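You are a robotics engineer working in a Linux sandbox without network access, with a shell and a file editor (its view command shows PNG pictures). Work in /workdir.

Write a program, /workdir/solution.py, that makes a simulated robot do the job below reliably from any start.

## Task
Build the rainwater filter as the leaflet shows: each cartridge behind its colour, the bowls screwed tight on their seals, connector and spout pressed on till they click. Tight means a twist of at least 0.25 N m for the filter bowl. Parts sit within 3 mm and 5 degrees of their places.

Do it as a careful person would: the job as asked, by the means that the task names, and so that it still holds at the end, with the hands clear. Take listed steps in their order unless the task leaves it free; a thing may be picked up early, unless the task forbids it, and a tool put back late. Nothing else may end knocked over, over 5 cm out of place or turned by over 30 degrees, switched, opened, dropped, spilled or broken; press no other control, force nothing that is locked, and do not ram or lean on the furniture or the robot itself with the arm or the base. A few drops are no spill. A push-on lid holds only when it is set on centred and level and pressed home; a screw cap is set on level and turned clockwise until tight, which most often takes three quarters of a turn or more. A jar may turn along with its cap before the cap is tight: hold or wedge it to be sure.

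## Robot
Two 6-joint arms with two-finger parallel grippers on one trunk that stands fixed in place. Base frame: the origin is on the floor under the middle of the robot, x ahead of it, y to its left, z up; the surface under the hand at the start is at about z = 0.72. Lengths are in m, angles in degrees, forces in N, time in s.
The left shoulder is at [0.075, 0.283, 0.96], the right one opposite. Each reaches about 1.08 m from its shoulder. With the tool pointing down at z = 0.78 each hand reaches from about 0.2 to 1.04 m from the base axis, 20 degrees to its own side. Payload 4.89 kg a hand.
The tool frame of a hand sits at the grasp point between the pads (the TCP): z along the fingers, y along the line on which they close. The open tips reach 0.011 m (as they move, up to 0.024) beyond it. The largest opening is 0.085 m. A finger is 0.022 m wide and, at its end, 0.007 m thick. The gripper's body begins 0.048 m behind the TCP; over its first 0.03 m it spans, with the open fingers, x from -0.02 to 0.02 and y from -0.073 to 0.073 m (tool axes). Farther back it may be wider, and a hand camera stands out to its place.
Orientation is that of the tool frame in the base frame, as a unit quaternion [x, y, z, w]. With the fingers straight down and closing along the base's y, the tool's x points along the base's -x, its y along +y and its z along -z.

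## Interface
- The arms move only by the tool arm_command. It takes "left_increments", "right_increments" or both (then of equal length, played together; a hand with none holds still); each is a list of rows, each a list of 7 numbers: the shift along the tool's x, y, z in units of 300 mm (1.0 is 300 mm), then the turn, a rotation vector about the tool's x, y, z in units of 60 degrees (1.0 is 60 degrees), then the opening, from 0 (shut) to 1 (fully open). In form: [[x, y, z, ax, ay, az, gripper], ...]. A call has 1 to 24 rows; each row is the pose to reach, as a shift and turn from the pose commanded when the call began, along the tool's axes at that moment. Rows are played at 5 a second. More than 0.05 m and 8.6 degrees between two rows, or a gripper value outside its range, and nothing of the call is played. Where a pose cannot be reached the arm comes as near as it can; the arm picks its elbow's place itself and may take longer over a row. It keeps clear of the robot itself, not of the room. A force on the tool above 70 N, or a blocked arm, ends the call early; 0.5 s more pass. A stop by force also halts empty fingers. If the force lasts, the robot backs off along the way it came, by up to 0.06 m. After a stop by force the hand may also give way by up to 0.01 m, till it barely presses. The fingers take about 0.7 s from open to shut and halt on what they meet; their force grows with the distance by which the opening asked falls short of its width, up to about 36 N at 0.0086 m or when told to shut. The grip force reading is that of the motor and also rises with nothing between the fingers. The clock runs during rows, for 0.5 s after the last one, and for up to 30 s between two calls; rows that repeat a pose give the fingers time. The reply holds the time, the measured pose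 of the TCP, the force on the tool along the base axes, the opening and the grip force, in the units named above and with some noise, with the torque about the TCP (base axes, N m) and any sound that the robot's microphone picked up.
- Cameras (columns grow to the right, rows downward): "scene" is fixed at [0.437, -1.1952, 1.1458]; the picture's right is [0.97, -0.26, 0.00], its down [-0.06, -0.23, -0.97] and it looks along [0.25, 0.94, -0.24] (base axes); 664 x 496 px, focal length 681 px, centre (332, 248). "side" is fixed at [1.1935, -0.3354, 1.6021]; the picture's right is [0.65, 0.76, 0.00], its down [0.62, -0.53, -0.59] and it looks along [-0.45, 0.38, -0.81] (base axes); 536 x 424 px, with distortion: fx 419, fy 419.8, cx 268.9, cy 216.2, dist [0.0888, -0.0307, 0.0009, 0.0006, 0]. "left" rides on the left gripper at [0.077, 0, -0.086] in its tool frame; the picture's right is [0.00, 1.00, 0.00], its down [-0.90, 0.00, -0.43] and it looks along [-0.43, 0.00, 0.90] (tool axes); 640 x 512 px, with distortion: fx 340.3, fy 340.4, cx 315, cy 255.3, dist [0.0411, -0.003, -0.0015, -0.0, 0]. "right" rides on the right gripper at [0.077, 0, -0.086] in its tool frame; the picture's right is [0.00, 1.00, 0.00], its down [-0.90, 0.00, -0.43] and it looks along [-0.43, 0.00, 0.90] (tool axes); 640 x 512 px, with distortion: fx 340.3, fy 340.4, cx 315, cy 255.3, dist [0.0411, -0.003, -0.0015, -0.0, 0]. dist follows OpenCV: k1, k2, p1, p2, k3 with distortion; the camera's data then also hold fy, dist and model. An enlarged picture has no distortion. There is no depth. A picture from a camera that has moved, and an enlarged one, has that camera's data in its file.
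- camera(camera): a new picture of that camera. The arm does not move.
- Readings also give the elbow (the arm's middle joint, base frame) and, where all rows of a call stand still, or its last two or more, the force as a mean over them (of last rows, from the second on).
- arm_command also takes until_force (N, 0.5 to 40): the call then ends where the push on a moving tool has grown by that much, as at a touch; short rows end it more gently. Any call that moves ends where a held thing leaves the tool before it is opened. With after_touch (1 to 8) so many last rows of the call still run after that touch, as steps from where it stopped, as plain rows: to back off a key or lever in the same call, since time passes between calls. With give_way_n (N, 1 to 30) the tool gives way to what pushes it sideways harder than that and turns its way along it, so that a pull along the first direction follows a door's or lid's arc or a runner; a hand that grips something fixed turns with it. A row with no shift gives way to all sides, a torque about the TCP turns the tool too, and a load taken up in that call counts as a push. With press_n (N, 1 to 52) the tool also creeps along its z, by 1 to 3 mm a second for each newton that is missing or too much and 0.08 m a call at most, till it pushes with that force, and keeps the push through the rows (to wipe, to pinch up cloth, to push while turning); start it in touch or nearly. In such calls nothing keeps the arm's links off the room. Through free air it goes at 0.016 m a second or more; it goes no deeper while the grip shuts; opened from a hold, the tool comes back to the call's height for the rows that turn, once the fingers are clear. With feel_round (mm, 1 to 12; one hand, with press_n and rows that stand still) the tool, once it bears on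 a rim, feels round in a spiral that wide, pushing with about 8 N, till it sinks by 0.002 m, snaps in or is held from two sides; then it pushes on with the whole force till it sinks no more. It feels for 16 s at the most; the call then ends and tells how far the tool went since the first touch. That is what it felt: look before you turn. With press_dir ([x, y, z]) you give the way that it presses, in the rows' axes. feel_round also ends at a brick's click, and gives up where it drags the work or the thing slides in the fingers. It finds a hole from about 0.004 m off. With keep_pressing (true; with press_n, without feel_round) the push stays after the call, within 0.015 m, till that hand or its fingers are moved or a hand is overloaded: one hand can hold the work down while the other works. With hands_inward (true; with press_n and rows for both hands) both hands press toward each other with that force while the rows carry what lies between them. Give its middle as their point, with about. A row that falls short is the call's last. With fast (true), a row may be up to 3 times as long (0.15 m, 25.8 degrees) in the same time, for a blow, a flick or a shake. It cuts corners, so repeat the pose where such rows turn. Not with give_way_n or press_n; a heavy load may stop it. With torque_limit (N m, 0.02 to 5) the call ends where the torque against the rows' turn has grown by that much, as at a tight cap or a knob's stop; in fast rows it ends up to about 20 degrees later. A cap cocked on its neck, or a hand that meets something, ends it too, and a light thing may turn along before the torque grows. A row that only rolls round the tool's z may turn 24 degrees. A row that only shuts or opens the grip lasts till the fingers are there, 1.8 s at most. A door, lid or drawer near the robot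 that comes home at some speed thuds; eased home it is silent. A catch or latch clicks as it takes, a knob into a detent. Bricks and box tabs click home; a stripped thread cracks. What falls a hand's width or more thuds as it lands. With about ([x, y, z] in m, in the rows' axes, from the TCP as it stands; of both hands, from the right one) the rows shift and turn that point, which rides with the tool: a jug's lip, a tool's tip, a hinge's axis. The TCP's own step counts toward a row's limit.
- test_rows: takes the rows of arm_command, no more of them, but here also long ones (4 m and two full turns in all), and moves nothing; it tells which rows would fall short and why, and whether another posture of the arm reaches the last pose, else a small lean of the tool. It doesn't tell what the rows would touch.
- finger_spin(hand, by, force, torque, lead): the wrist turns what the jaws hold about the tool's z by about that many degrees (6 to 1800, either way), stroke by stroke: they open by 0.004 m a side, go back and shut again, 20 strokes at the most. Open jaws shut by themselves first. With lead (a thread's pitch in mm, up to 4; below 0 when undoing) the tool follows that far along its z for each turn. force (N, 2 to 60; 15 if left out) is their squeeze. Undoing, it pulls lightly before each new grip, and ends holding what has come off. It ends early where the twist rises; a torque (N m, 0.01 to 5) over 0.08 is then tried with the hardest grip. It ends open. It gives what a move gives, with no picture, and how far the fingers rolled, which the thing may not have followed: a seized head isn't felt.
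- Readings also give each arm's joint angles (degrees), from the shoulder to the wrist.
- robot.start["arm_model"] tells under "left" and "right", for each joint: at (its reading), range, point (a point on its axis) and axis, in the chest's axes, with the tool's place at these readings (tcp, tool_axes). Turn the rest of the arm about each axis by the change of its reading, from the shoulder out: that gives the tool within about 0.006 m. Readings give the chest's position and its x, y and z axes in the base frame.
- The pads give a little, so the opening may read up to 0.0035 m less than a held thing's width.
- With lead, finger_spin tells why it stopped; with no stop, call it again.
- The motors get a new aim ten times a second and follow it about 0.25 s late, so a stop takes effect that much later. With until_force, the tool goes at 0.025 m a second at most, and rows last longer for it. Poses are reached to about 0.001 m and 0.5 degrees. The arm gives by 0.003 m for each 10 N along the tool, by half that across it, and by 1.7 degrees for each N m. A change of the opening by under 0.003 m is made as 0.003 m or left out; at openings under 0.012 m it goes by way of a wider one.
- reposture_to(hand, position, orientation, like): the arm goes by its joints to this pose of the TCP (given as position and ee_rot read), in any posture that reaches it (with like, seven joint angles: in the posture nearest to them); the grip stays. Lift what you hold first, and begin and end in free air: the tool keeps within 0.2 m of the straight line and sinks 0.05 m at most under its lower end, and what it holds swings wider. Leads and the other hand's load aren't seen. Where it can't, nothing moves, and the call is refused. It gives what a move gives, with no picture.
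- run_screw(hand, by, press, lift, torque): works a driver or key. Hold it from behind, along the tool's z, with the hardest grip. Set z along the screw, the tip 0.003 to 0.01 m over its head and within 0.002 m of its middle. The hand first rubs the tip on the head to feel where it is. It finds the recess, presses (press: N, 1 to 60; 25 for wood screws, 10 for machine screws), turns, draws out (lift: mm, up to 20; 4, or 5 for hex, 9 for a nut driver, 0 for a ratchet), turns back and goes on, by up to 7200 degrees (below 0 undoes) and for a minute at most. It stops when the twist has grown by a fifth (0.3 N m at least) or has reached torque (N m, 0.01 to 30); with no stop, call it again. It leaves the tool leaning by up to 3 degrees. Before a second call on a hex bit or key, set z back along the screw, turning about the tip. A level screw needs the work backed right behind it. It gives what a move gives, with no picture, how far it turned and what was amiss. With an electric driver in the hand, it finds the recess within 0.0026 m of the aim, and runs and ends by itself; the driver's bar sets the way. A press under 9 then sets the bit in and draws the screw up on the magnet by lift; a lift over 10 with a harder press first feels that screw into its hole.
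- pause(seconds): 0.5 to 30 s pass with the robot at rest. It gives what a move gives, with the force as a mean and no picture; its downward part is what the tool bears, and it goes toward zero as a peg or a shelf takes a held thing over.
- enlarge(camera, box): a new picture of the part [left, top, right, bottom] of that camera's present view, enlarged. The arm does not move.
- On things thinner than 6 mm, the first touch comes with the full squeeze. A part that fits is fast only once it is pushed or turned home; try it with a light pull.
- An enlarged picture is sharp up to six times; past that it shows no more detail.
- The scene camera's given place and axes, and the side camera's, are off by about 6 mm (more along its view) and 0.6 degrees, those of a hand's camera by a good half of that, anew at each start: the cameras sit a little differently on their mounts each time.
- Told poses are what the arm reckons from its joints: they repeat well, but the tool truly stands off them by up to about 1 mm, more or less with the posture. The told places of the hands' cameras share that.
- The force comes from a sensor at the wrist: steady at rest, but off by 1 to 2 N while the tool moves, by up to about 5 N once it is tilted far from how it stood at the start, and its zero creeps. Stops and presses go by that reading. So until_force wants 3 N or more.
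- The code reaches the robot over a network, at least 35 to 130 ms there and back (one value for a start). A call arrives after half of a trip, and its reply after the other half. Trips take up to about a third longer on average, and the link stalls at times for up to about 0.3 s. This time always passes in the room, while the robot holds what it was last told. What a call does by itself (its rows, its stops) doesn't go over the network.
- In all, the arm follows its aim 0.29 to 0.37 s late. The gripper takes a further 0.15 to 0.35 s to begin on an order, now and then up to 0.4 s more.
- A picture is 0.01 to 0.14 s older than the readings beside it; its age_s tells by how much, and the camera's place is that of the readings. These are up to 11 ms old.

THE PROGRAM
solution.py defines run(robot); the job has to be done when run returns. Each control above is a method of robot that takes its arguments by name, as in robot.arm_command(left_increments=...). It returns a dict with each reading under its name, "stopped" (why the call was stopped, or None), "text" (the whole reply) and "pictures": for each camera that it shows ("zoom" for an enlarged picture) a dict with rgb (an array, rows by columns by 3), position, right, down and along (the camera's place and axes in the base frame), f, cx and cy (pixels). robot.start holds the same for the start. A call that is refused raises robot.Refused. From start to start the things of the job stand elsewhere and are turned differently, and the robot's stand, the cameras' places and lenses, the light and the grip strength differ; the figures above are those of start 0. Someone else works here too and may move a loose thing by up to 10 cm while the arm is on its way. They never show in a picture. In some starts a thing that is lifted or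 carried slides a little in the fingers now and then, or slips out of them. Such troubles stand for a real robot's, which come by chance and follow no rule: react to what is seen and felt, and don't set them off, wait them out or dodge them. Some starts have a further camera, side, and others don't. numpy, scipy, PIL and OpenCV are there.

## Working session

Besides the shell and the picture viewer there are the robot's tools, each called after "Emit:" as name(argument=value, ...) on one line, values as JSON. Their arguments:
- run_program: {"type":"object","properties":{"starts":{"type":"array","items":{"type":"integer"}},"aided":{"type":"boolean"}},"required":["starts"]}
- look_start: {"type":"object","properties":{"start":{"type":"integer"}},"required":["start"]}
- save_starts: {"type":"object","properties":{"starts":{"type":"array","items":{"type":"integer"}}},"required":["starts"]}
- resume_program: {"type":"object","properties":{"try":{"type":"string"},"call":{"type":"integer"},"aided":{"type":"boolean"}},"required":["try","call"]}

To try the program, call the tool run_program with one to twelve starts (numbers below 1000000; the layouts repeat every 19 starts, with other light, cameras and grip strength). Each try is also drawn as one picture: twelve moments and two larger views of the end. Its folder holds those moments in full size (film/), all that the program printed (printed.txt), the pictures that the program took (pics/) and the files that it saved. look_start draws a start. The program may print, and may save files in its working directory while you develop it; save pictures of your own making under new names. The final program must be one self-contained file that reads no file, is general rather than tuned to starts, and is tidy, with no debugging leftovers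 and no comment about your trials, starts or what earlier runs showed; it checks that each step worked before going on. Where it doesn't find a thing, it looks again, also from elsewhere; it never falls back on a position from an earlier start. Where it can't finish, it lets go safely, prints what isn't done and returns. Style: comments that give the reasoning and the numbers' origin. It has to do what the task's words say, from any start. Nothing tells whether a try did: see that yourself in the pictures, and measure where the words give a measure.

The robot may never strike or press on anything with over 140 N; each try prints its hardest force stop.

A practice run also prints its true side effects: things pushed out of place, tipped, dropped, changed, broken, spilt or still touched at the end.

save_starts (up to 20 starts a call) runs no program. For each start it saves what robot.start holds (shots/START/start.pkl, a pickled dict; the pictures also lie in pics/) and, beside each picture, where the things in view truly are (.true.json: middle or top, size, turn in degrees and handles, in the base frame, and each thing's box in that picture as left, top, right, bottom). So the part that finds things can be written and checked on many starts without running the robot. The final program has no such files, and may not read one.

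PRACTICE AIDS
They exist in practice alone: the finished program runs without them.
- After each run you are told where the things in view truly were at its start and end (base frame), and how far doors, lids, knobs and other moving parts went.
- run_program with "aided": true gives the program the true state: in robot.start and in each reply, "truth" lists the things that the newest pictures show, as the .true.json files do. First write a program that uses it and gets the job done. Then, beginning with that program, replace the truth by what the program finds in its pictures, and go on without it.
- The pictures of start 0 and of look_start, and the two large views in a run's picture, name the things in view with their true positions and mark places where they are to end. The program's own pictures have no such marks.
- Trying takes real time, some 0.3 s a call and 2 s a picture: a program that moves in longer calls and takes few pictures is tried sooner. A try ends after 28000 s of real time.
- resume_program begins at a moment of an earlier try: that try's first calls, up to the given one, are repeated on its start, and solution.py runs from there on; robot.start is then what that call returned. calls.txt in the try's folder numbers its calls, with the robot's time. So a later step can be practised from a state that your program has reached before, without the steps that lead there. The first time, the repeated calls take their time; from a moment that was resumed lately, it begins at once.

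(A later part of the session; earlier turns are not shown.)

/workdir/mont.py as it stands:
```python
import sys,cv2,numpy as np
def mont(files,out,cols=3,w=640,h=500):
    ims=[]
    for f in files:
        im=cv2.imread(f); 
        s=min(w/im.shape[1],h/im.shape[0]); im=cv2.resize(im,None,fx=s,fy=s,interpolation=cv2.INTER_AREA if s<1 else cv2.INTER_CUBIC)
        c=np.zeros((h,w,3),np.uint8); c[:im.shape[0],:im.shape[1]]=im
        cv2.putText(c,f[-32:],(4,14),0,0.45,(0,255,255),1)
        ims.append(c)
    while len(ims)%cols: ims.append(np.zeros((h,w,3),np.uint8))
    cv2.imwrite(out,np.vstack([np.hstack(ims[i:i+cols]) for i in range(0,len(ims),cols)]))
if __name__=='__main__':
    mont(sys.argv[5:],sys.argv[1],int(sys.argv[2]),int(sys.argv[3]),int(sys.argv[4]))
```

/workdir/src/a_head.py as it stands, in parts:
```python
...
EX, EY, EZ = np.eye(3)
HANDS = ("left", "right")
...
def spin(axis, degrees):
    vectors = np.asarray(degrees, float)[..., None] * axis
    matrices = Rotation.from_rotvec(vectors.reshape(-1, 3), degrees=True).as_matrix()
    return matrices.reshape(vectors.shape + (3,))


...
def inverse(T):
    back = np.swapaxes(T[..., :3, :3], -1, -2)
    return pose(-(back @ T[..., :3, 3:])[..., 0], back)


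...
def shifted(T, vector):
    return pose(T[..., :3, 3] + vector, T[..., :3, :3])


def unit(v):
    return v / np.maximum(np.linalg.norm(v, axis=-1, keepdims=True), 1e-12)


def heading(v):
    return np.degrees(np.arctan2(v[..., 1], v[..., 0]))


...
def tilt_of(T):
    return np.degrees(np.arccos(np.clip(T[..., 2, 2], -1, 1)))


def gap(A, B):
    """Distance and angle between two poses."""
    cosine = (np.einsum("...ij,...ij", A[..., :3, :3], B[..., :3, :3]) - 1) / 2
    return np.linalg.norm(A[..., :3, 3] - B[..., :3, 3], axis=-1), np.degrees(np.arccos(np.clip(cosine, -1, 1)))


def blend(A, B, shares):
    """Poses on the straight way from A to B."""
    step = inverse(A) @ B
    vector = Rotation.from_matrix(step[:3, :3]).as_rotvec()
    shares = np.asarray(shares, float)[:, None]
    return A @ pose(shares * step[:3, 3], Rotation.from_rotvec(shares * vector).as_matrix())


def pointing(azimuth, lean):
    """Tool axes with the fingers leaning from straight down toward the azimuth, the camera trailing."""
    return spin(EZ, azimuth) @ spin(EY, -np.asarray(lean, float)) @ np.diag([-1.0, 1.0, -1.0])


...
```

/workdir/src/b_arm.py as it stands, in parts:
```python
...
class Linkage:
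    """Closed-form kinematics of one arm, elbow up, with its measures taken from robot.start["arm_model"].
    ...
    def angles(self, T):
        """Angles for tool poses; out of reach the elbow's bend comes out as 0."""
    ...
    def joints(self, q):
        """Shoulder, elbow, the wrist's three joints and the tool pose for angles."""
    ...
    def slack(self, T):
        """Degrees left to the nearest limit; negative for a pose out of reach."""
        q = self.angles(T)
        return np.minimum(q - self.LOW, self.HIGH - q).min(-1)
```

View /workdir/v/a.png

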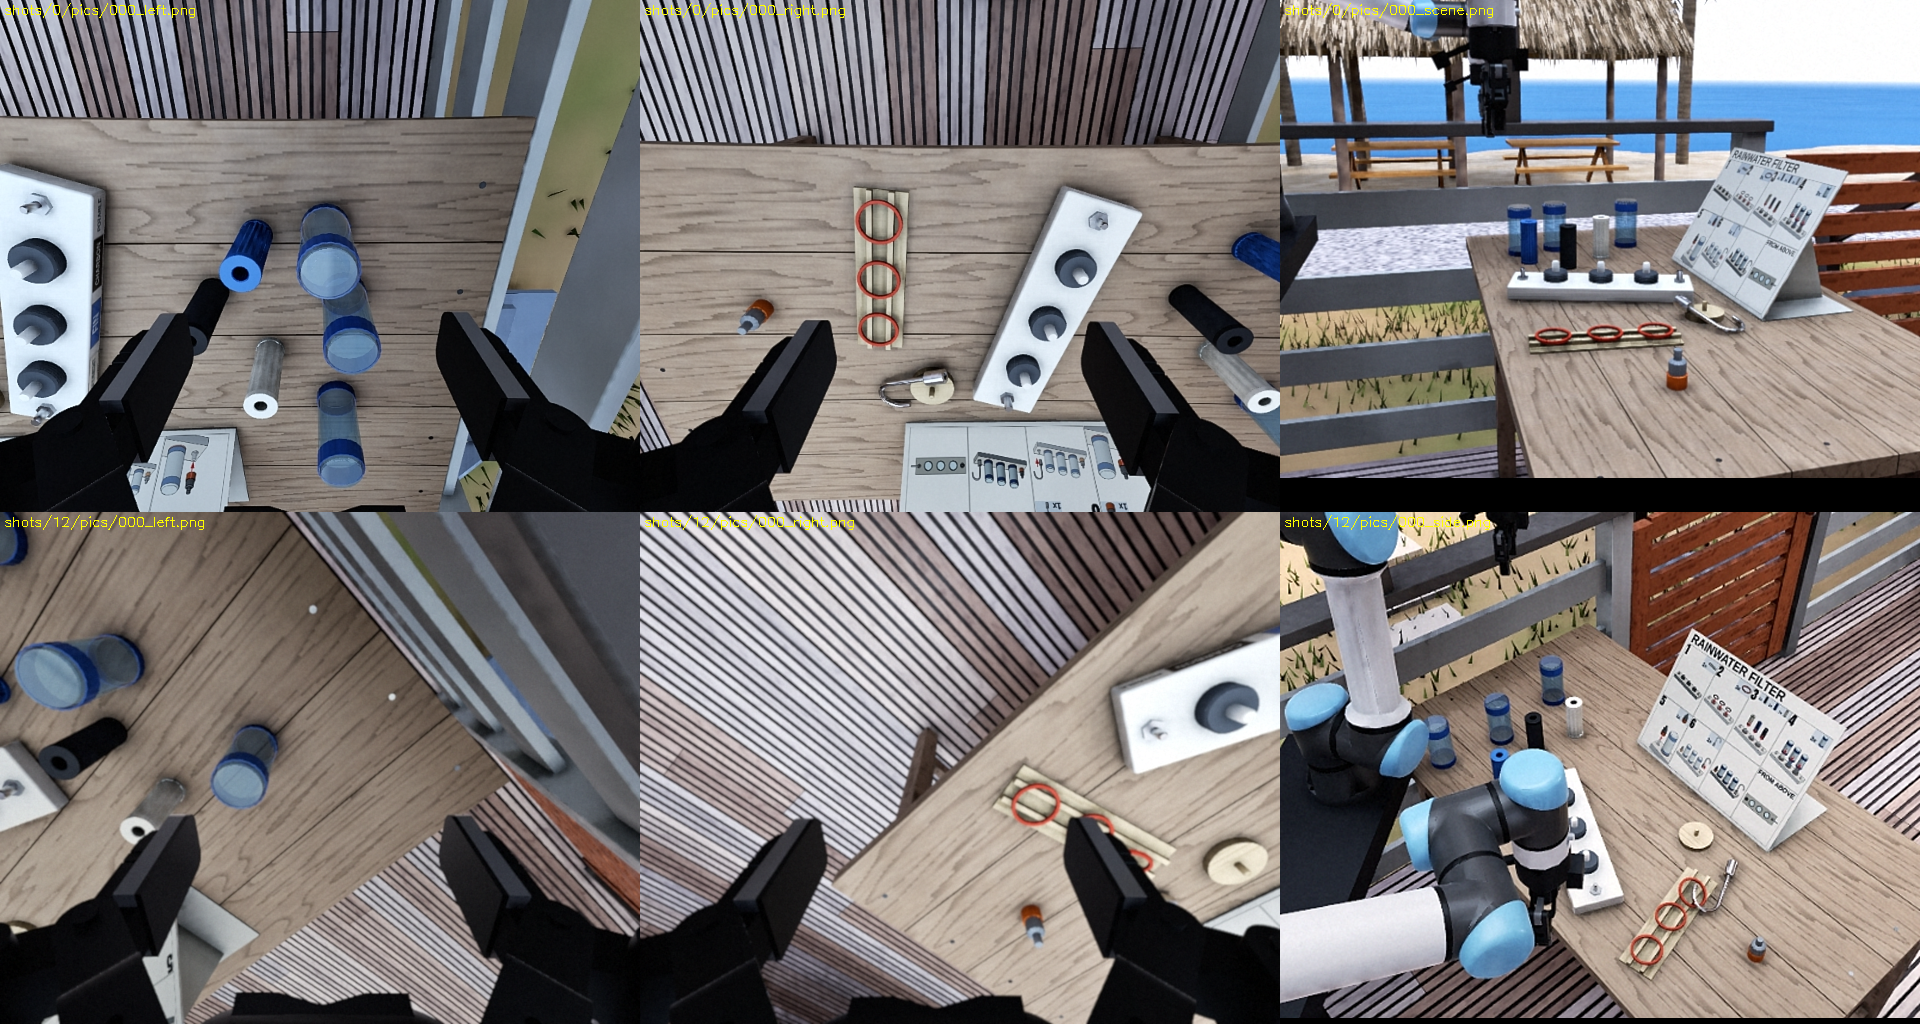

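```bash
cd /workdir; sed -i '/upper_offset/d' src/b_arm.py
cat > src/collect.py <<'EOF'
import sys,json,time,pickle
exec(open('/workdir/src/a_head.py').read()); exec(open('/workdir/src/b_arm.py').read())
class H:
    def __init__(s,rig,side):
        s.rig=rig; s.side=side; st=rig.r.start
        s.arm=Linkage(st['arm_model'][side],np.array(st['chest position'])); s.aim=s.pose(); s.g=0.085
    def rd(s,k): return s.rig.last[s.side+'_'+k]
    def pose(s): return pose(s.rd('position'),Rotation.from_quat(s.rd('ee_rot')).as_matrix())
    def play(s,P,g=None,hold=0,**kw):
        g=s.g if g is None else g; s.g=g
        P=list(P)+[P[-1]]*hold
        while P:
            n=min(24,len(P))
            while gap(s.aim,P[n-1])[1]>150 or (n>1 and gap(s.aim,np.array(P[:n]))[1].max()>150): n-=1
            D=inverse(s.aim)@np.array(P[:n])
            rows=np.c_[D[:,:3,3]/0.3,Rotation.from_matrix(D[:,:3,:3]).as_rotvec(degrees=True)/60,np.full(n,min(1,g/0.085))]
            s.rig.last=s.rig.r.arm_command(**{s.side+'_increments':rows.tolist()},**kw)
            s.aim=P[n-1]; P=P[n:]
            if s.rig.last['stopped']:
                print('STOP',s.rig.last['stopped']); s.aim=s.pose(); return
        d,a=gap(s.aim,s.pose())
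        if d>0.002 or a>0.6: print('off',round(d*1e3,1),round(a,1),[x[:200] for x in s.rig.last['text'].split('\n') if not x.startswith(('left','right','chest','clock'))])
        if hold>=2: s.aim=s.pose()
        for x in s.rig.last['text'].split('\n'):
            if 'heard' in x: print(x)
    def thin(s,P,step=0.045,rs=8):
        d,a=gap(P[:-1],P[1:]); c=np.r_[0,np.cumsum(np.maximum(d/step,a/rs))]
        n=max(1,int(np.ceil(c[-1]))); 
        if n>3: t=np.r_[0.5,np.arange(1,n)+0.5,n]/n
        else: t=np.arange(1,n+1)/n
        return P[np.minimum(np.searchsorted(c,t*c[-1]),len(P)-1)]
    def go(s,T,g=None,hold=2):
        qa,qb=s.arm.angles(s.aim),s.arm.angles(T)
        P=s.arm.joints(qa+np.linspace(0,1,1500)[:,None]*(qb-qa))[1]; P[-1]=T
        s.play(s.thin(P),g,hold)
    def line(s,T,g=None,hold=0,step=0.04,**kw): s.play(s.thin(blend(s.aim,T,np.linspace(0,1,500)),step),g,hold,**kw)
class Rig:
    def __init__(s,r):
        s.r=r; s.last=r.start; s.h={k:H(s,k) for k in HANDS}; s.n=0; s.truth={}; s.note(r.start['truth'])
        s.f=open('meta.jsonl','w'); pickle.dump({k:v for k,v in r.start.items() if k!='pictures'},open('start.pkl','wb'))
    def note(s,truth): s.T=truth
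    def snap(s,cam,tag,box=None):
        r=s.r.camera(camera=cam) if box is None else s.r.enlarge(camera=cam,box=box)
        p=r['pictures'][cam if box is None else 'zoom']; s.n+=1
        cv2.imwrite('d%03d.png'%s.n,p['rgb'][...,::-1]); m={k:(np.asarray(v).tolist()) for k,v in p.items() if k!='rgb'}
        m.update(n=s.n,cam=cam,tag=tag,box=box,truth=r.get('truth'),clock=s.last['clock'])
        if cam in HANDS: m.update(tool=s.h[cam].pose().tolist(),width=s.h[cam].rd('width'))
        s.f.write(json.dumps(m)+'\n'); s.f.flush()
        if box is None: s.pic=p
        s.seen=r.get('truth'); return p
    def zoom(s,cam,tag,P,rad):
        p=s.pic; d=np.asarray(P)-p['position']; z=d@p['along']; u=p['f']*(d@p['right'])/z+p['cx']; v=p['f']*(d@p['down'])/z+p['cy']; r=p['f']*rad/z; Hh,W=p['rgb'].shape[:2]
        s.snap(cam,tag,[int(max(0,u-r*W/Hh)),int(max(0,v-r)),int(min(W,u+r*W/Hh)),int(min(Hh,v+r))])
def find(truth,name,near=None):
    c=[t for t in truth if t['name']==name]
    if near is not None: c.sort(key=lambda t:np.linalg.norm(np.array(t['centre'])[:2]-near[:2]))
    return c
def viewpose(h,P,dist,az,lean):
    R=pointing(az,lean); return pose(P-R[:,2]*dist,R)
def best(rig,P,dist,az,leans=(0,15,30),hands=HANDS):
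    for lean in leans:
        for k in sorted(hands,key=lambda k:np.linalg.norm(rig.h[k].arm.foot[:2]-P[:2])):
            h=rig.h[k]
            for da in (0,20,-20,40,-40,70,-70,100,-100):
                T=viewpose(h,P,dist,az+da,lean)
                if h.arm.slack(T)>0 and h.arm.slack(shifted(T,[0,0,0.04]))>0: return h,T
    return None,None
def park(h): h.go(pose([0.42,0.45*np.sign(h.arm.foot[1]),1.15],pointing(0,10)),0.085,hold=0)
def fly(rig,h,T,g=None):
    o=[x for x in rig.h.values() if x is not h][0]
    if abs(o.aim[0,3]-0.42)>0.01 or o.aim[2,3]<1.1: up(o); park(o)
    up(h); U=T.copy(); U[2,3]=max(U[2,3],0.97)
    while h.arm.slack(U)<0: U[:2,3]-=0.01*unit(U[:2,3]-h.arm.foot[:2])
    h.go(U,g,hold=0); h.go(T,g)
def up(h):
    if h.aim[2,3]<0.96:
        U=h.aim.copy(); U[2,3]=0.97
        while h.arm.slack(U)<0: U[:2,3]-=0.01*unit(U[:2,3]-h.arm.foot[:2])
        h.go(U,hold=0)
def run(robot):
    sys.stdout=open('log.txt','w',buffering=1); t0=time.time()
    rig=Rig(robot); T0=robot.start['truth']; rng=np.random.default_rng(int(1e4*robot.start['left_position'][0]))
    p={k:rig.h[k].aim[:3,3].copy() for k in HANDS}
    base=np.array(find(T0,'filter base')[0]['centre']); az0=heading(base)
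    for k,o in (('left','right'),('right','left')):
        h=rig.h[k]; c=0.8*p[k]+0.2*p[o]; az=heading(c)
        if k=='left': park(rig.h[o])
        for a,l,z in ((0,0,1.02),(-85,0,1.02),(85,0,1.02),(30,25,1.02),(-30,-15,1.1),(0,15,1.18)):
            T=pose([c[0],c[1],z],pointing(az+a,l))
            while h.arm.slack(T)<0: T[:2,3]-=0.01*unit(T[:2,3]-h.arm.foot[:2])
            h.go(T); rig.snap(k,'cal')
        for side in ((0.28,0) if k=='left' else (-0.28,0)):
            P=base+spin(EZ,az0)@[0.05,side,0]; P[2]=0.72
            hh,T=best(rig,P+[0,0,0]-spin(EZ,az0)@[0.1,0,0],0.42,az0,(10,25,40),(k,))
            if hh: h.go(T); rig.snap(k,'survey')
        park(h)
    rig.snap('scene','scene'); T1=rig.seen
    print('survey done',round(time.time()-t0),rig.last['clock'])
    def look(name,t,dist,az,zoom=None,g=0.085,hands=HANDS):
        P=np.array(t['centre']); P[2]=t['foot_top_z'][1] if t['tilt']<30 else P[2]
        h,T=best(rig,P,dist,az,hands=hands)
        if h is None: return
        fly(rig,h,T,g); rig.snap(h.side,name)
        if zoom: rig.zoom(h.side,name,t['centre'],zoom)
        for x in rig.seen:
            c=find(T0,x['name'],np.array(x['centre']))
            if c and np.linalg.norm(np.array(c[0]['centre'])-x['centre'])>0.002: print('MOVED',rig.n,x['name'],c[0]['centre'],x['centre'],x['yaw'],x['tilt'])
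        return h
    def first(name):
        return find(T0,name) or find(T1,name)
    for t in first('bowl seal')[::2]: look('seal',t,0.11,az0+rng.uniform(-60,60),g=0.016)
    for t in first('swivel spout'):
        for a in (-50,50): look('spout',t,0.12 if t['tilt']>30 else 0.07,az0+a,0.1,g=0.05)
    b=first('filter base')[0]
    look('base',b,0.17,az0)
    s=rng.choice([-1,1]); e=dict(b); e['centre']=(base+s*0.157*spin(EZ,b['yaw'])[:,0]).tolist(); e['centre'][2]=0.765
    look('port',e,0.1,az0+rng.uniform(-40,40),0.03,g=0.03)
    for name,gz,g in (('hose connector',0.767,0.05),(rng.choice(['white','blue','black'])+' cartridge',0.815,0.06),('filter bowl',0.838,0.078)):
        t=min(first(name),key=lambda t:np.linalg.norm(t['centre'][:2])); c=np.array(t['centre'])
        h=look(name,t,0.08,az0+rng.uniform(-30,30),g=g)
        if h is None or tilt_of(h.aim)<178: continue
        c=np.array(find(rig.seen,name,c)[0]['centre'])
        G=pose([c[0],c[1],gz],h.aim[:3,:3]); h.line(shifted(G,[0,0,0.07])); h.line(G,hold=1); rig.snap(h.side,'at '+name)
        c2=np.array(find(rig.seen,name,c)[0]['centre'])
        if np.linalg.norm(c2-c)>0.003: print('MOVED late',name,c,c2); h.line(shifted(G,[0,0,0.1])); continue
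        h.line(G,g=0,hold=1); w=h.rd('width'); print(name,'grip',w,h.rd('gripper_force'))
        U=shifted(G,[0,0,0.16]); 
        if h.arm.slack(U)<0: U=shifted(G,[0,0,0.06]); V=U
        else: V=shifted(U,-0.15*unit(np.r_[U[:2,3]-h.arm.foot[:2],0]))
        h.line(U); h.line(V); h.line(U); h.line(shifted(G,[0,0,0.03]),hold=2); rig.snap(h.side,'held '+name)
        x=find(rig.seen,name,c); print('  after carry',h.rd('width'),x and (np.round(np.array(x[0]['centre'])-c-[0,0,0.03],3),x[0]['tilt']))
        if name=='hose connector': rig.zoom(h.side,'held '+name,c+[0,0,0.03],0.04)
        h.line(shifted(G,[0,0,0.012])); h.line(shifted(G,[0,0,-0.002]),step=0.005,until_force=4); h.line(h.aim,g=g,hold=1); h.line(shifted(G,[0,0,0.08]))
    print('done',round(time.time()-t0),rig.last['clock'])
EOF
cat > solution.py <<'EOF'
exec(open('/workdir/src/collect.py').read())
EOF
```

```text
(no output)
```

Emit:
run_program(starts=[114,126,130], aided=true)

```text
start 114: the program ran to its end; ended at 176 s after 119 calls; force stops 0; side effects: none; picture: runs/011_start114/film.png
truly, at the start (base frame, m): filter base middle [0.761, 0.008, 0.754], turned 163.0 degrees; bowl seal middle [0.62, -0.218, 0.735], turned -96.0 degrees; white cartridge middle [0.833, 0.277, 0.77], turned -96.0 degrees; bowl seal middle [0.705, -0.226, 0.735], turned -96.0 degrees; blue cartridge middle [0.659, 0.27, 0.77], turned -128.0 degrees; bowl seal middle [0.79, -0.234, 0.735], turned -96.0 degrees; black cartridge middle [0.737, 0.209, 0.77], turned -87.0 degrees; filter bowl middle [0.649, 0.353, 0.78], turned -85.0 degrees; filter bowl middle [0.74, 0.378, 0.78], turned -66.0 degrees; filter bowl middle [0.924, 0.372, 0.78], turned -109.0 degrees; hose connector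 middle [0.761, -0.405, 0.748], turned -59.0 degrees; swivel spout middle [0.914, -0.188, 0.735], turned 21.0 degrees; seal rest middle [0.705, -0.226, 0.726], turned -6.0 degrees; spout stand middle [0.911, -0.158, 0.735], turned -85.0 degrees
truly, at the end (base frame, m): filter base middle [0.761, 0.008, 0.754], turned 163.0 degrees; bowl seal middle [0.62, -0.218, 0.735], turned -96.0 degrees; white cartridge middle [0.833, 0.277, 0.77], turned -96.0 degrees; bowl seal middle [0.705, -0.226, 0.735], turned -96.0 degrees; blue cartridge middle [0.659, 0.27, 0.77], turned -128.0 degrees; bowl seal middle [0.79, -0.234, 0.735], turned -96.0 degrees; black cartridge middle [0.737, 0.209, 0.77], turned -87.0 degrees; filter bowl middle [0.648, 0.352, 0.78], turned -85.0 degrees; filter bowl middle [0.74, 0.378, 0.78], turned -66.0 degrees; filter bowl middle [0.924, 0.372, 0.78], turned -109.0 degrees; hose connector middle [0.761, -0.405, 0.748], turned -59.0 degrees; swivel spout middle [0.914, -0.188, 0.735], turned 21.0 degrees

start 126: the program ran to its end; ended at 156 s after 102 calls; force stops 1, the hardest at 70 N; side effects: rain bowl0 on the floor; picture: runs/011_start126/film.png
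truly, at the start (base frame, m): filter base middle [0.551, 0.359, 0.754], turned -69.0 degrees; bowl seal middle [0.711, 0.105, 0.735], turned -31.0 degrees; white cartridge middle [0.516, 0.688, 0.77], turned -8.0 degrees; bowl seal middle [0.754, 0.178, 0.735], turned -31.0 degrees; blue cartridge middle [0.373, 0.501, 0.77], turned -156.0 degrees; bowl seal middle [0.796, 0.231, 0.741], turned 6.0 degrees; black cartridge middle [0.429, 0.627, 0.77], turned -48.0 degrees; filter bowl middle [0.217, 0.571, 0.78], turned -74.0 degrees; filter bowl middle [0.339, 0.66, 0.78], turned 5.0 degrees; filter bowl middle [0.446, 0.814, 0.78], turned -77.0 degrees; hose connector middle [0.91, 0.119, 0.748], turned -61.0 degrees; swivel spout middle [0.836, 0.257, 0.737], turned 164.0 degrees; seal rest middle [0.754, 0.178, 0.726], turned 59.0 degrees
truly, at the end (base frame, m): filter base middle [0.551, 0.359, 0.754], turned -69.0 degrees; bowl seal middle [0.711, 0.105, 0.735], turned -31.0 degrees; white cartridge middle [0.516, 0.688, 0.77], turned -8.0 degrees; bowl seal middle [0.754, 0.178, 0.735], turned -31.0 degrees; blue cartridge middle [0.373, 0.502, 0.77], turned -156.0 degrees; bowl seal middle [0.796, 0.231, 0.741], turned 6.0 degrees; black cartridge middle [0.429, 0.627, 0.77], turned -48.0 degrees; filter bowl middle [-0.103, 0.345, 0.029], turned -125.0 degrees; filter bowl middle [0.339, 0.66, 0.78], turned 5.0 degrees; filter bowl middle [0.446, 0.814, 0.78], turned -77.0 degrees; hose connector middle [0.91, 0.119, 0.748], turned -61.0 degrees; swivel spout middle [0.836, 0.257, 0.737], turned 164.0 degrees

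start 130: the program ran to its end; ended at 176 s after 119 calls; force stops 0; side effects: none; picture: runs/011_start130/film.png
truly, at the start (base frame, m): filter base middle [0.678, -0.033, 0.754], turned -73.0 degrees; bowl seal middle [0.618, -0.323, 0.735], turned -94.0 degrees; white cartridge middle [0.846, 0.166, 0.77], turned -64.0 degrees; bowl seal middle [0.703, -0.328, 0.735], turned -94.0 degrees; blue cartridge middle [0.637, 0.192, 0.77], turned -83.0 degrees; bowl seal middle [0.788, -0.334, 0.735], turned -94.0 degrees; black cartridge middle [0.746, 0.256, 0.77], turned -156.0 degrees; filter bowl middle [0.641, 0.301, 0.78], turned -99.0 degrees; filter bowl middle [0.774, 0.34, 0.78], turned -90.0 degrees; filter bowl middle [0.869, 0.321, 0.78], turned -122.0 degrees; hose connector middle [0.905, -0.441, 0.748], turned -116.0 degrees; swivel spout middle [0.796, -0.16, 0.745], turned 78.0 degrees; seal rest middle [0.703, -0.328, 0.726], turned -4.0 degrees; spout stand middle [0.834, -0.138, 0.735], turned -86.0 degrees
truly, at the end (base frame, m): filter base middle [0.678, -0.033, 0.754], turned -73.0 degrees; bowl seal middle [0.618, -0.323, 0.735], turned -94.0 degrees; white cartridge middle [0.848, 0.167, 0.77], turned -83.0 degrees; bowl seal middle [0.703, -0.328, 0.735], turned -94.0 degrees; blue cartridge middle [0.637, 0.192, 0.77], turned -83.0 degrees; bowl seal middle [0.788, -0.334, 0.735], turned -94.0 degrees; black cartridge middle [0.746, 0.256, 0.77], turned -156.0 degrees; filter bowl middle [0.641, 0.301, 0.78], turned -99.0 degrees; filter bowl middle [0.774, 0.34, 0.78], turned -90.0 degrees; filter bowl middle [0.869, 0.321, 0.78], turned -122.0 degrees; hose connector middle [0.905, -0.441, 0.748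], turned -117.0 degrees; swivel spout middle [0.796, -0.16, 0.745], turned 78.0 degrees
```

```bash
cd /workdir; for d in $(ls -d runs/* | tail -3); do echo $d; cat $d/log.txt | cut -c1-250; tail -5 $d/printed.txt; done
```

```text
runs/011_start114
off 3.0 0.3 []
survey done 85 63.4
hose connector grip 0.0256 44.1
  after carry 0.0256 (array([0., 0., 0.]), 0)
STOP stopped in row 3 (right hand): the force on the tool changed by as much as was asked; the commanded pose now lies on the row's line, as far along as the tool got
white cartridge grip 0.04 43.2
  after carry 0.04 (array([0.   , 0.001, 0.   ]), 0)
STOP stopped in row 3 (left hand): the force on the tool changed by as much as was asked; the commanded pose now lies on the row's line, as far along as the tool got
filter bowl grip 0.0568 43.0
  after carry 0.0568 (array([0., 0., 0.]), 0)
STOP stopped in row 3 (left hand): the force on the tool changed by as much as was asked; the commanded pose now lies on the row's line, as far along as the tool got
done 238 175.9
runs/011_start126
off 0.3 0.7 []
survey done 99 67.1
off 2.0 0.3 []
blue cartridge grip 0.0397 39.7
off 17.4 0.2 []
off 18.2 0.2 []
off 17.3 0.2 []
  after carry 0.0397 (array([0.016, 0.005, 0.   ]), 0)
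STOP stopped in row 3 (left hand): the force on the tool changed by as much as was asked; the commanded pose now lies on the row's line, as far along as the tool got
off 16.7 0.1 []
off 18.8 0.3 []
filter bowl grip 0.0539 39.8
STOP stopped in row 3 (left hand): the held thing left the tool; the commanded pose is now the measured one
off 133.8 0.4 []
off 133.3 0.4 []
STOP stopped in row 5 (left hand): the force on the tool passed its limit at 70 N (the readings are from after the stop); the commanded pose is now the measured one
  after carry 0.0 (array([ 0.  ,  0.  , -0.03]), 0)
off 4.1 0.1 ['stops so far: 1, the hardest at 70 N']
off 14.1 0.3 ['stops so far: 1, the hardest at 70 N']
off 14.2 0.3 ['heard: thud', 'stops so far: 1, the hardest at 70 N']
heard: thud
off 14.3 0.3 ['stops so far: 1, the hardest at 70 N']
done 223 156.0
runs/011_start130
survey done 96 62.5
hose connector grip 0.0255 27.5
  after carry 0.0255 (array([0., 0., 0.]), 0)
STOP stopped in row 3 (right hand): the force on the tool changed by as much as was asked; the commanded pose now lies on the row's line, as far along as the tool got
off 2.1 0.3 []
white cartridge grip 0.0401 27.9
STOP stopped in row 5 (left hand): the held thing left the tool; the commanded pose is now the measured one
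  after carry 0.0 (array([ 0.002,  0.001, -0.03 ]), 0)
off 16.9 0.2 []
STOP stopped in row 2 (left hand): the force on the tool changed by as much as was asked; the commanded pose now lies on the row's line, as far along as the tool got
MOVED 34 white cartridge [0.846, 0.166, 0.77] [0.848, 0.167, 0.77] -83.0 0
filter bowl grip 0.0581 27.6
  after carry 0.0581 (array([ 0.   ,  0.001, -0.001]), 0)
STOP stopped in row 3 (left hand): the force on the tool changed by as much as was asked; the commanded pose now lies on the row's line, as far along as the tool got
done 249 176.3
```

```bash
cd /workdir; ls runs/011_start130; sed -n 92,108p runs/011_start130/calls.txt | cut -c1-260; cat runs/011_start130/printed.txt; python3 mont.py v/a.png 4 480 384 runs/011_start130/d0{15,18,19,20,21,22,23,24,25,26,27,28,29,30,31,32,33,34,35,36}.png
```

```text
calls.txt
d001.png
d002.png
d003.png
d004.png
d005.png
d006.png
d007.png
d008.png
d009.png
d010.png
d011.png
d012.png
d013.png
d014.png
d015.png
d016.png
d017.png
d018.png
d019.png
d020.png
d021.png
d022.png
d023.png
d024.png
d025.png
d026.png
d027.png
d028.png
d029.png
d030.png
d031.png
d032.png
d033.png
d034.png
d035.png
d036.png
film
film.png
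log.txt
meta.jsonl
pics
printed.txt
solution.py
start.pkl
92 139.6 s camera
93 141.2 s arm_command
94 142.8 s arm_command
95 144.6 s arm_command
96 146.3 s arm_command
97 148.5 s arm_command
98 148.6 s camera
99 149.5 s arm_command
100 150.6 s arm_command
101 152.5 s arm_command
102 153.6 s arm_command
103 154.8 s arm_command
104 156.9 s arm_command
105 158.5 s arm_command
106 158.5 s camera
107 159.5 s arm_command
108 160.9 s arm_command
```

View /workdir/v/a.png

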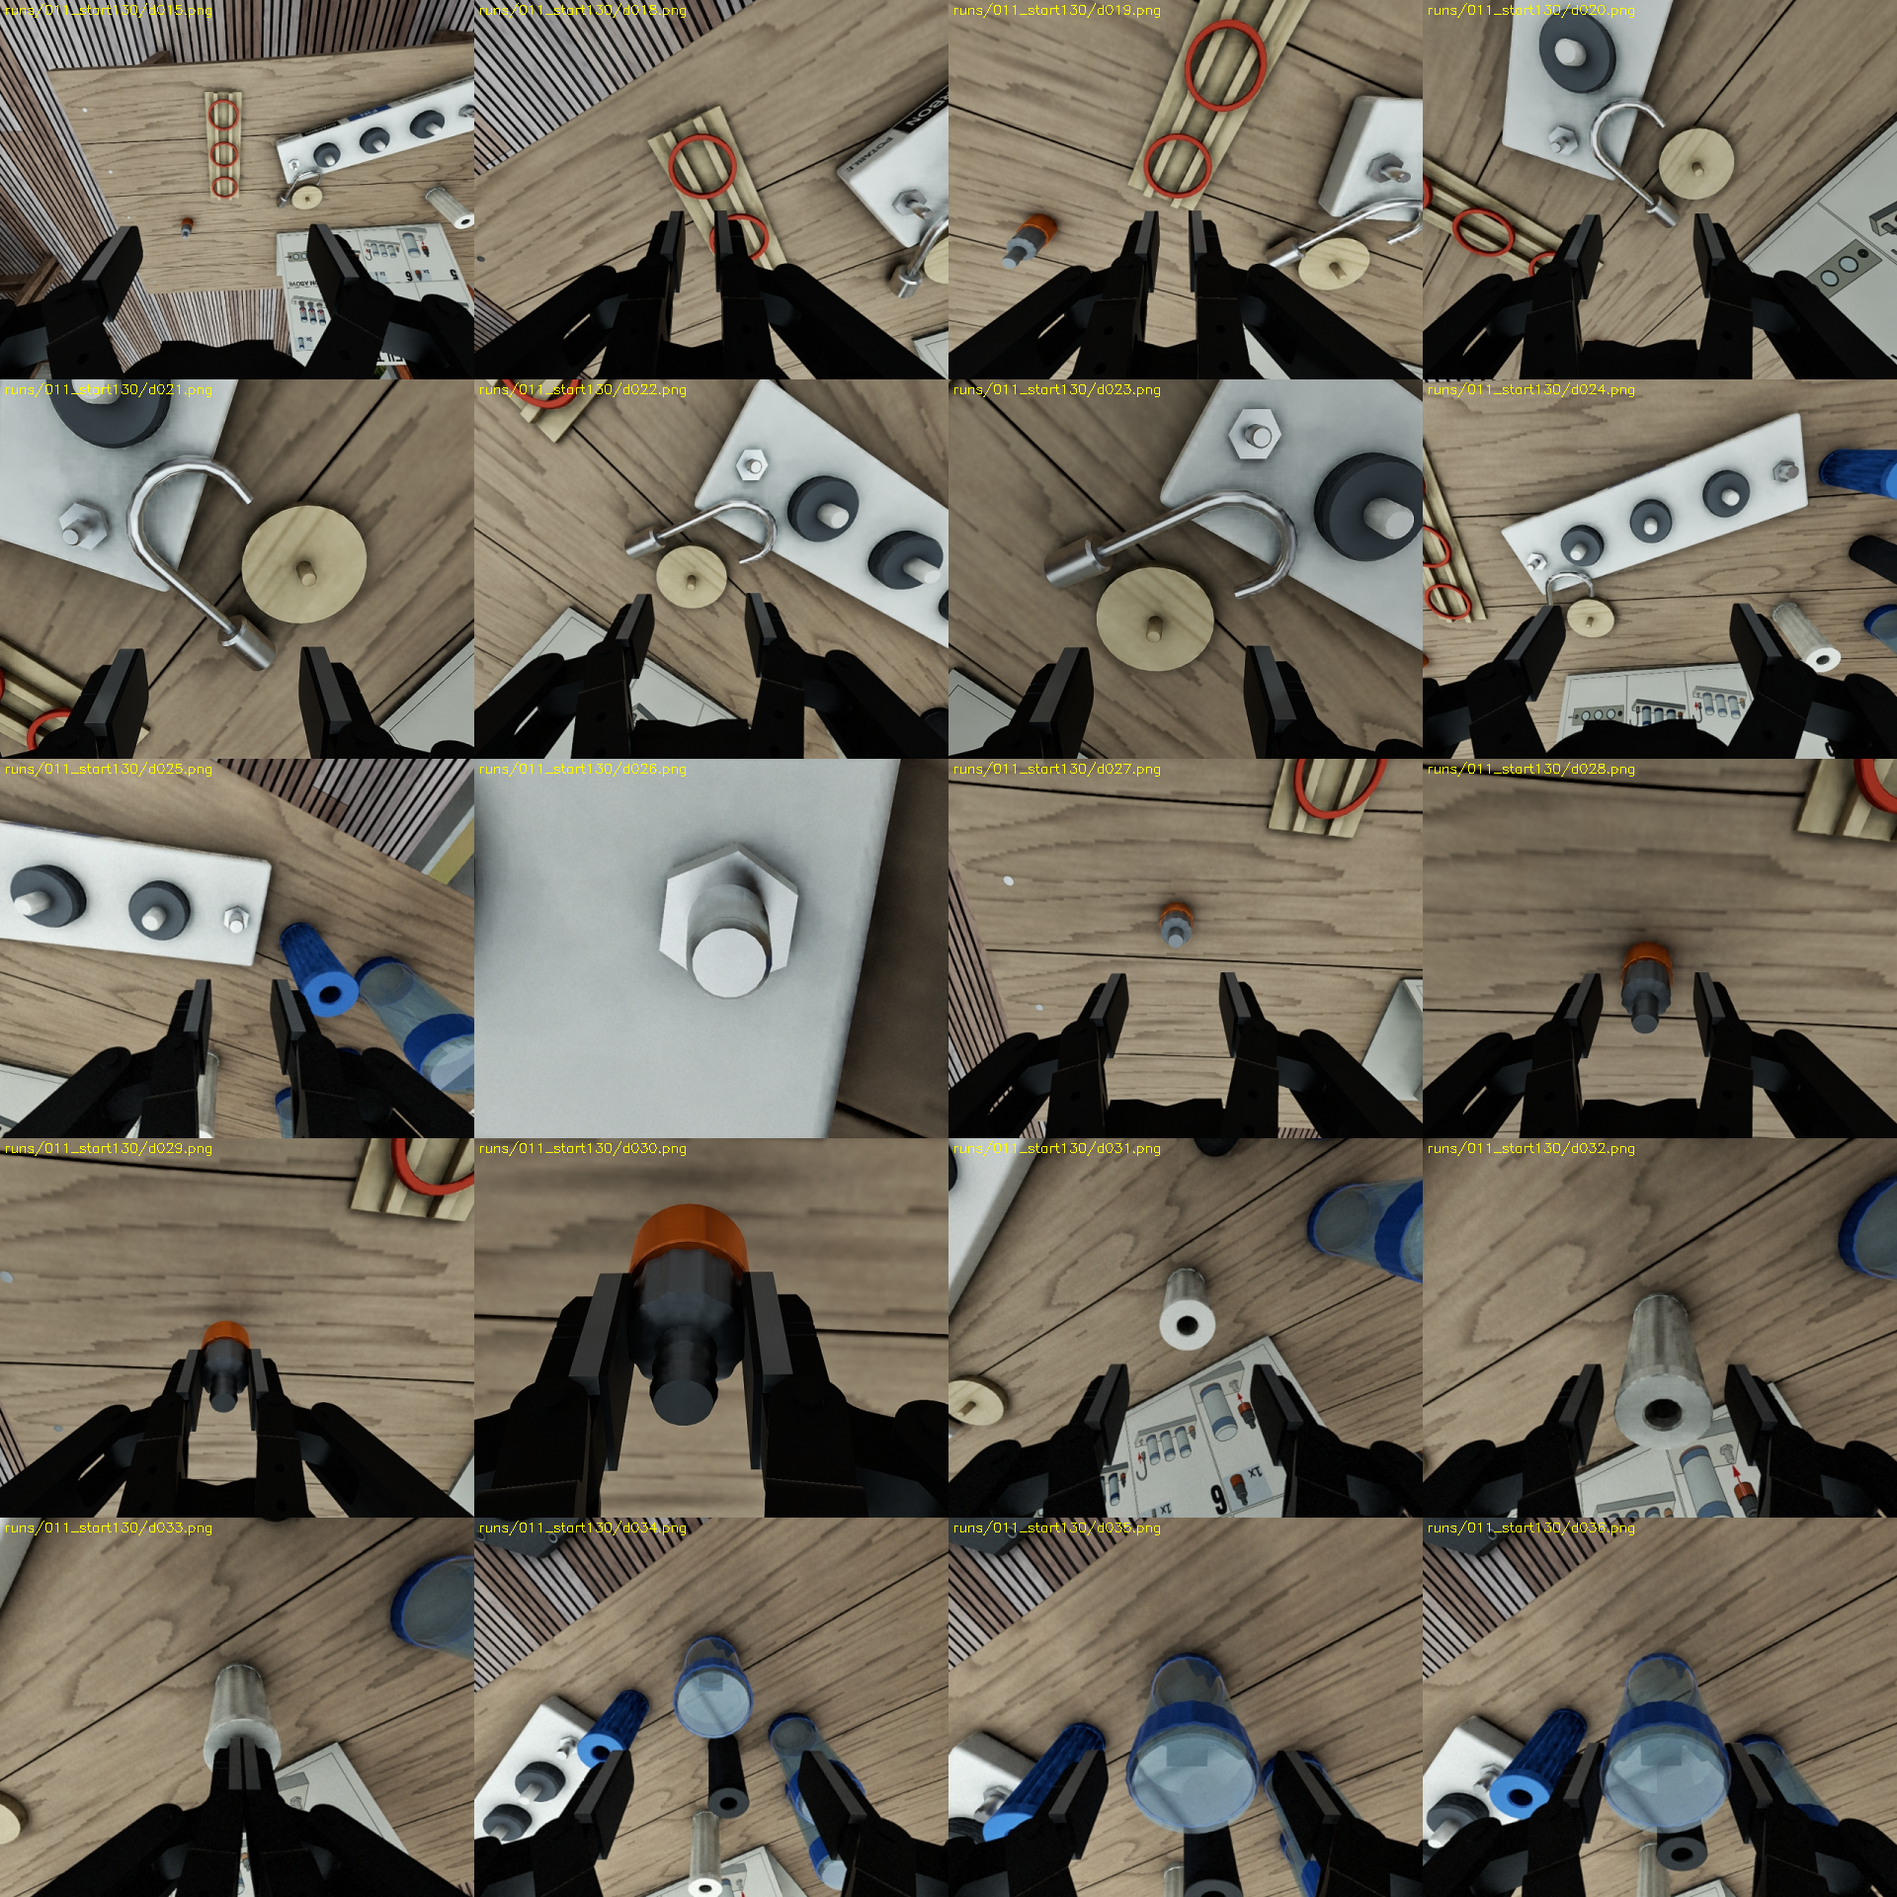

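```bash
cd /workdir; python3 - <<'EOF'
s=open('src/collect.py').read()
s=s.replace("V=shifted(U,-0.15*unit(np.r_[U[:2,3]-h.arm.foot[:2],0]))","V=shifted(U,(-0.15 if np.linalg.norm(U[:2,3]-h.arm.foot[:2])>0.55 else 0.1)*unit(np.r_[U[:2,3]-h.arm.foot[:2],0]))")
s=s.replace("t=min(first(name),key=lambda t:np.linalg.norm(t['centre'][:2]))","t=min(first(name),key=lambda t:abs(np.linalg.norm(np.array(t['centre'][:2])-[0.06,0.42])-0.6))")
s=s.replace("""        h.line(U); h.line(V); h.line(U); h.line(shifted(G,[0,0,0.03]),hold=2); rig.snap""","""        lost=False
        for i,W in enumerate((U,V,U,shifted(G,[0,0,0.03]))):
            h.line(W,hold=2*(i==3))
            if rig.last['stopped']:
                lost=True; print('  LOST leg',i,'rise',np.round(h.aim[:3,3]-G[:3,3],3),h.rd('width'),[x[:200] for x in rig.last['text'].split('\\n') if not x.startswith(('left','right','chest','clock'))]); break
            if abs(h.rd('width')-w)>0.001: print('  width',i,h.rd('width'))
        if lost:
            h.line(U,g=0.085,hold=2); rig.snap(h.side,'lost '+name); print('  now',find(rig.seen,name,c)[:1],c); continue
        rig.snap""")
s=s.replace("        if hold>=2: s.aim=s.pose()","        if hold>=2 or d>0.008: s.aim=s.pose()")
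s=s.replace("print('STOP',s.rig.last['stopped'])","('changed by' in s.rig.last['stopped']) or print('STOP',s.rig.last['stopped'])")
s=s.replace("cv2.imwrite('d%03d.png'%s.n,p['rgb'][...,::-1]);","cv2.imwrite('d%03d.png'%s.n,p['rgb'][...,::-1]);")
open('src/collect.py','w').write(s)
EOF
df -h /workdir | tail -1; du -sh runs
```

```text
/dev/vda        252G  1.8G   80G   3% /
216M	runs
```

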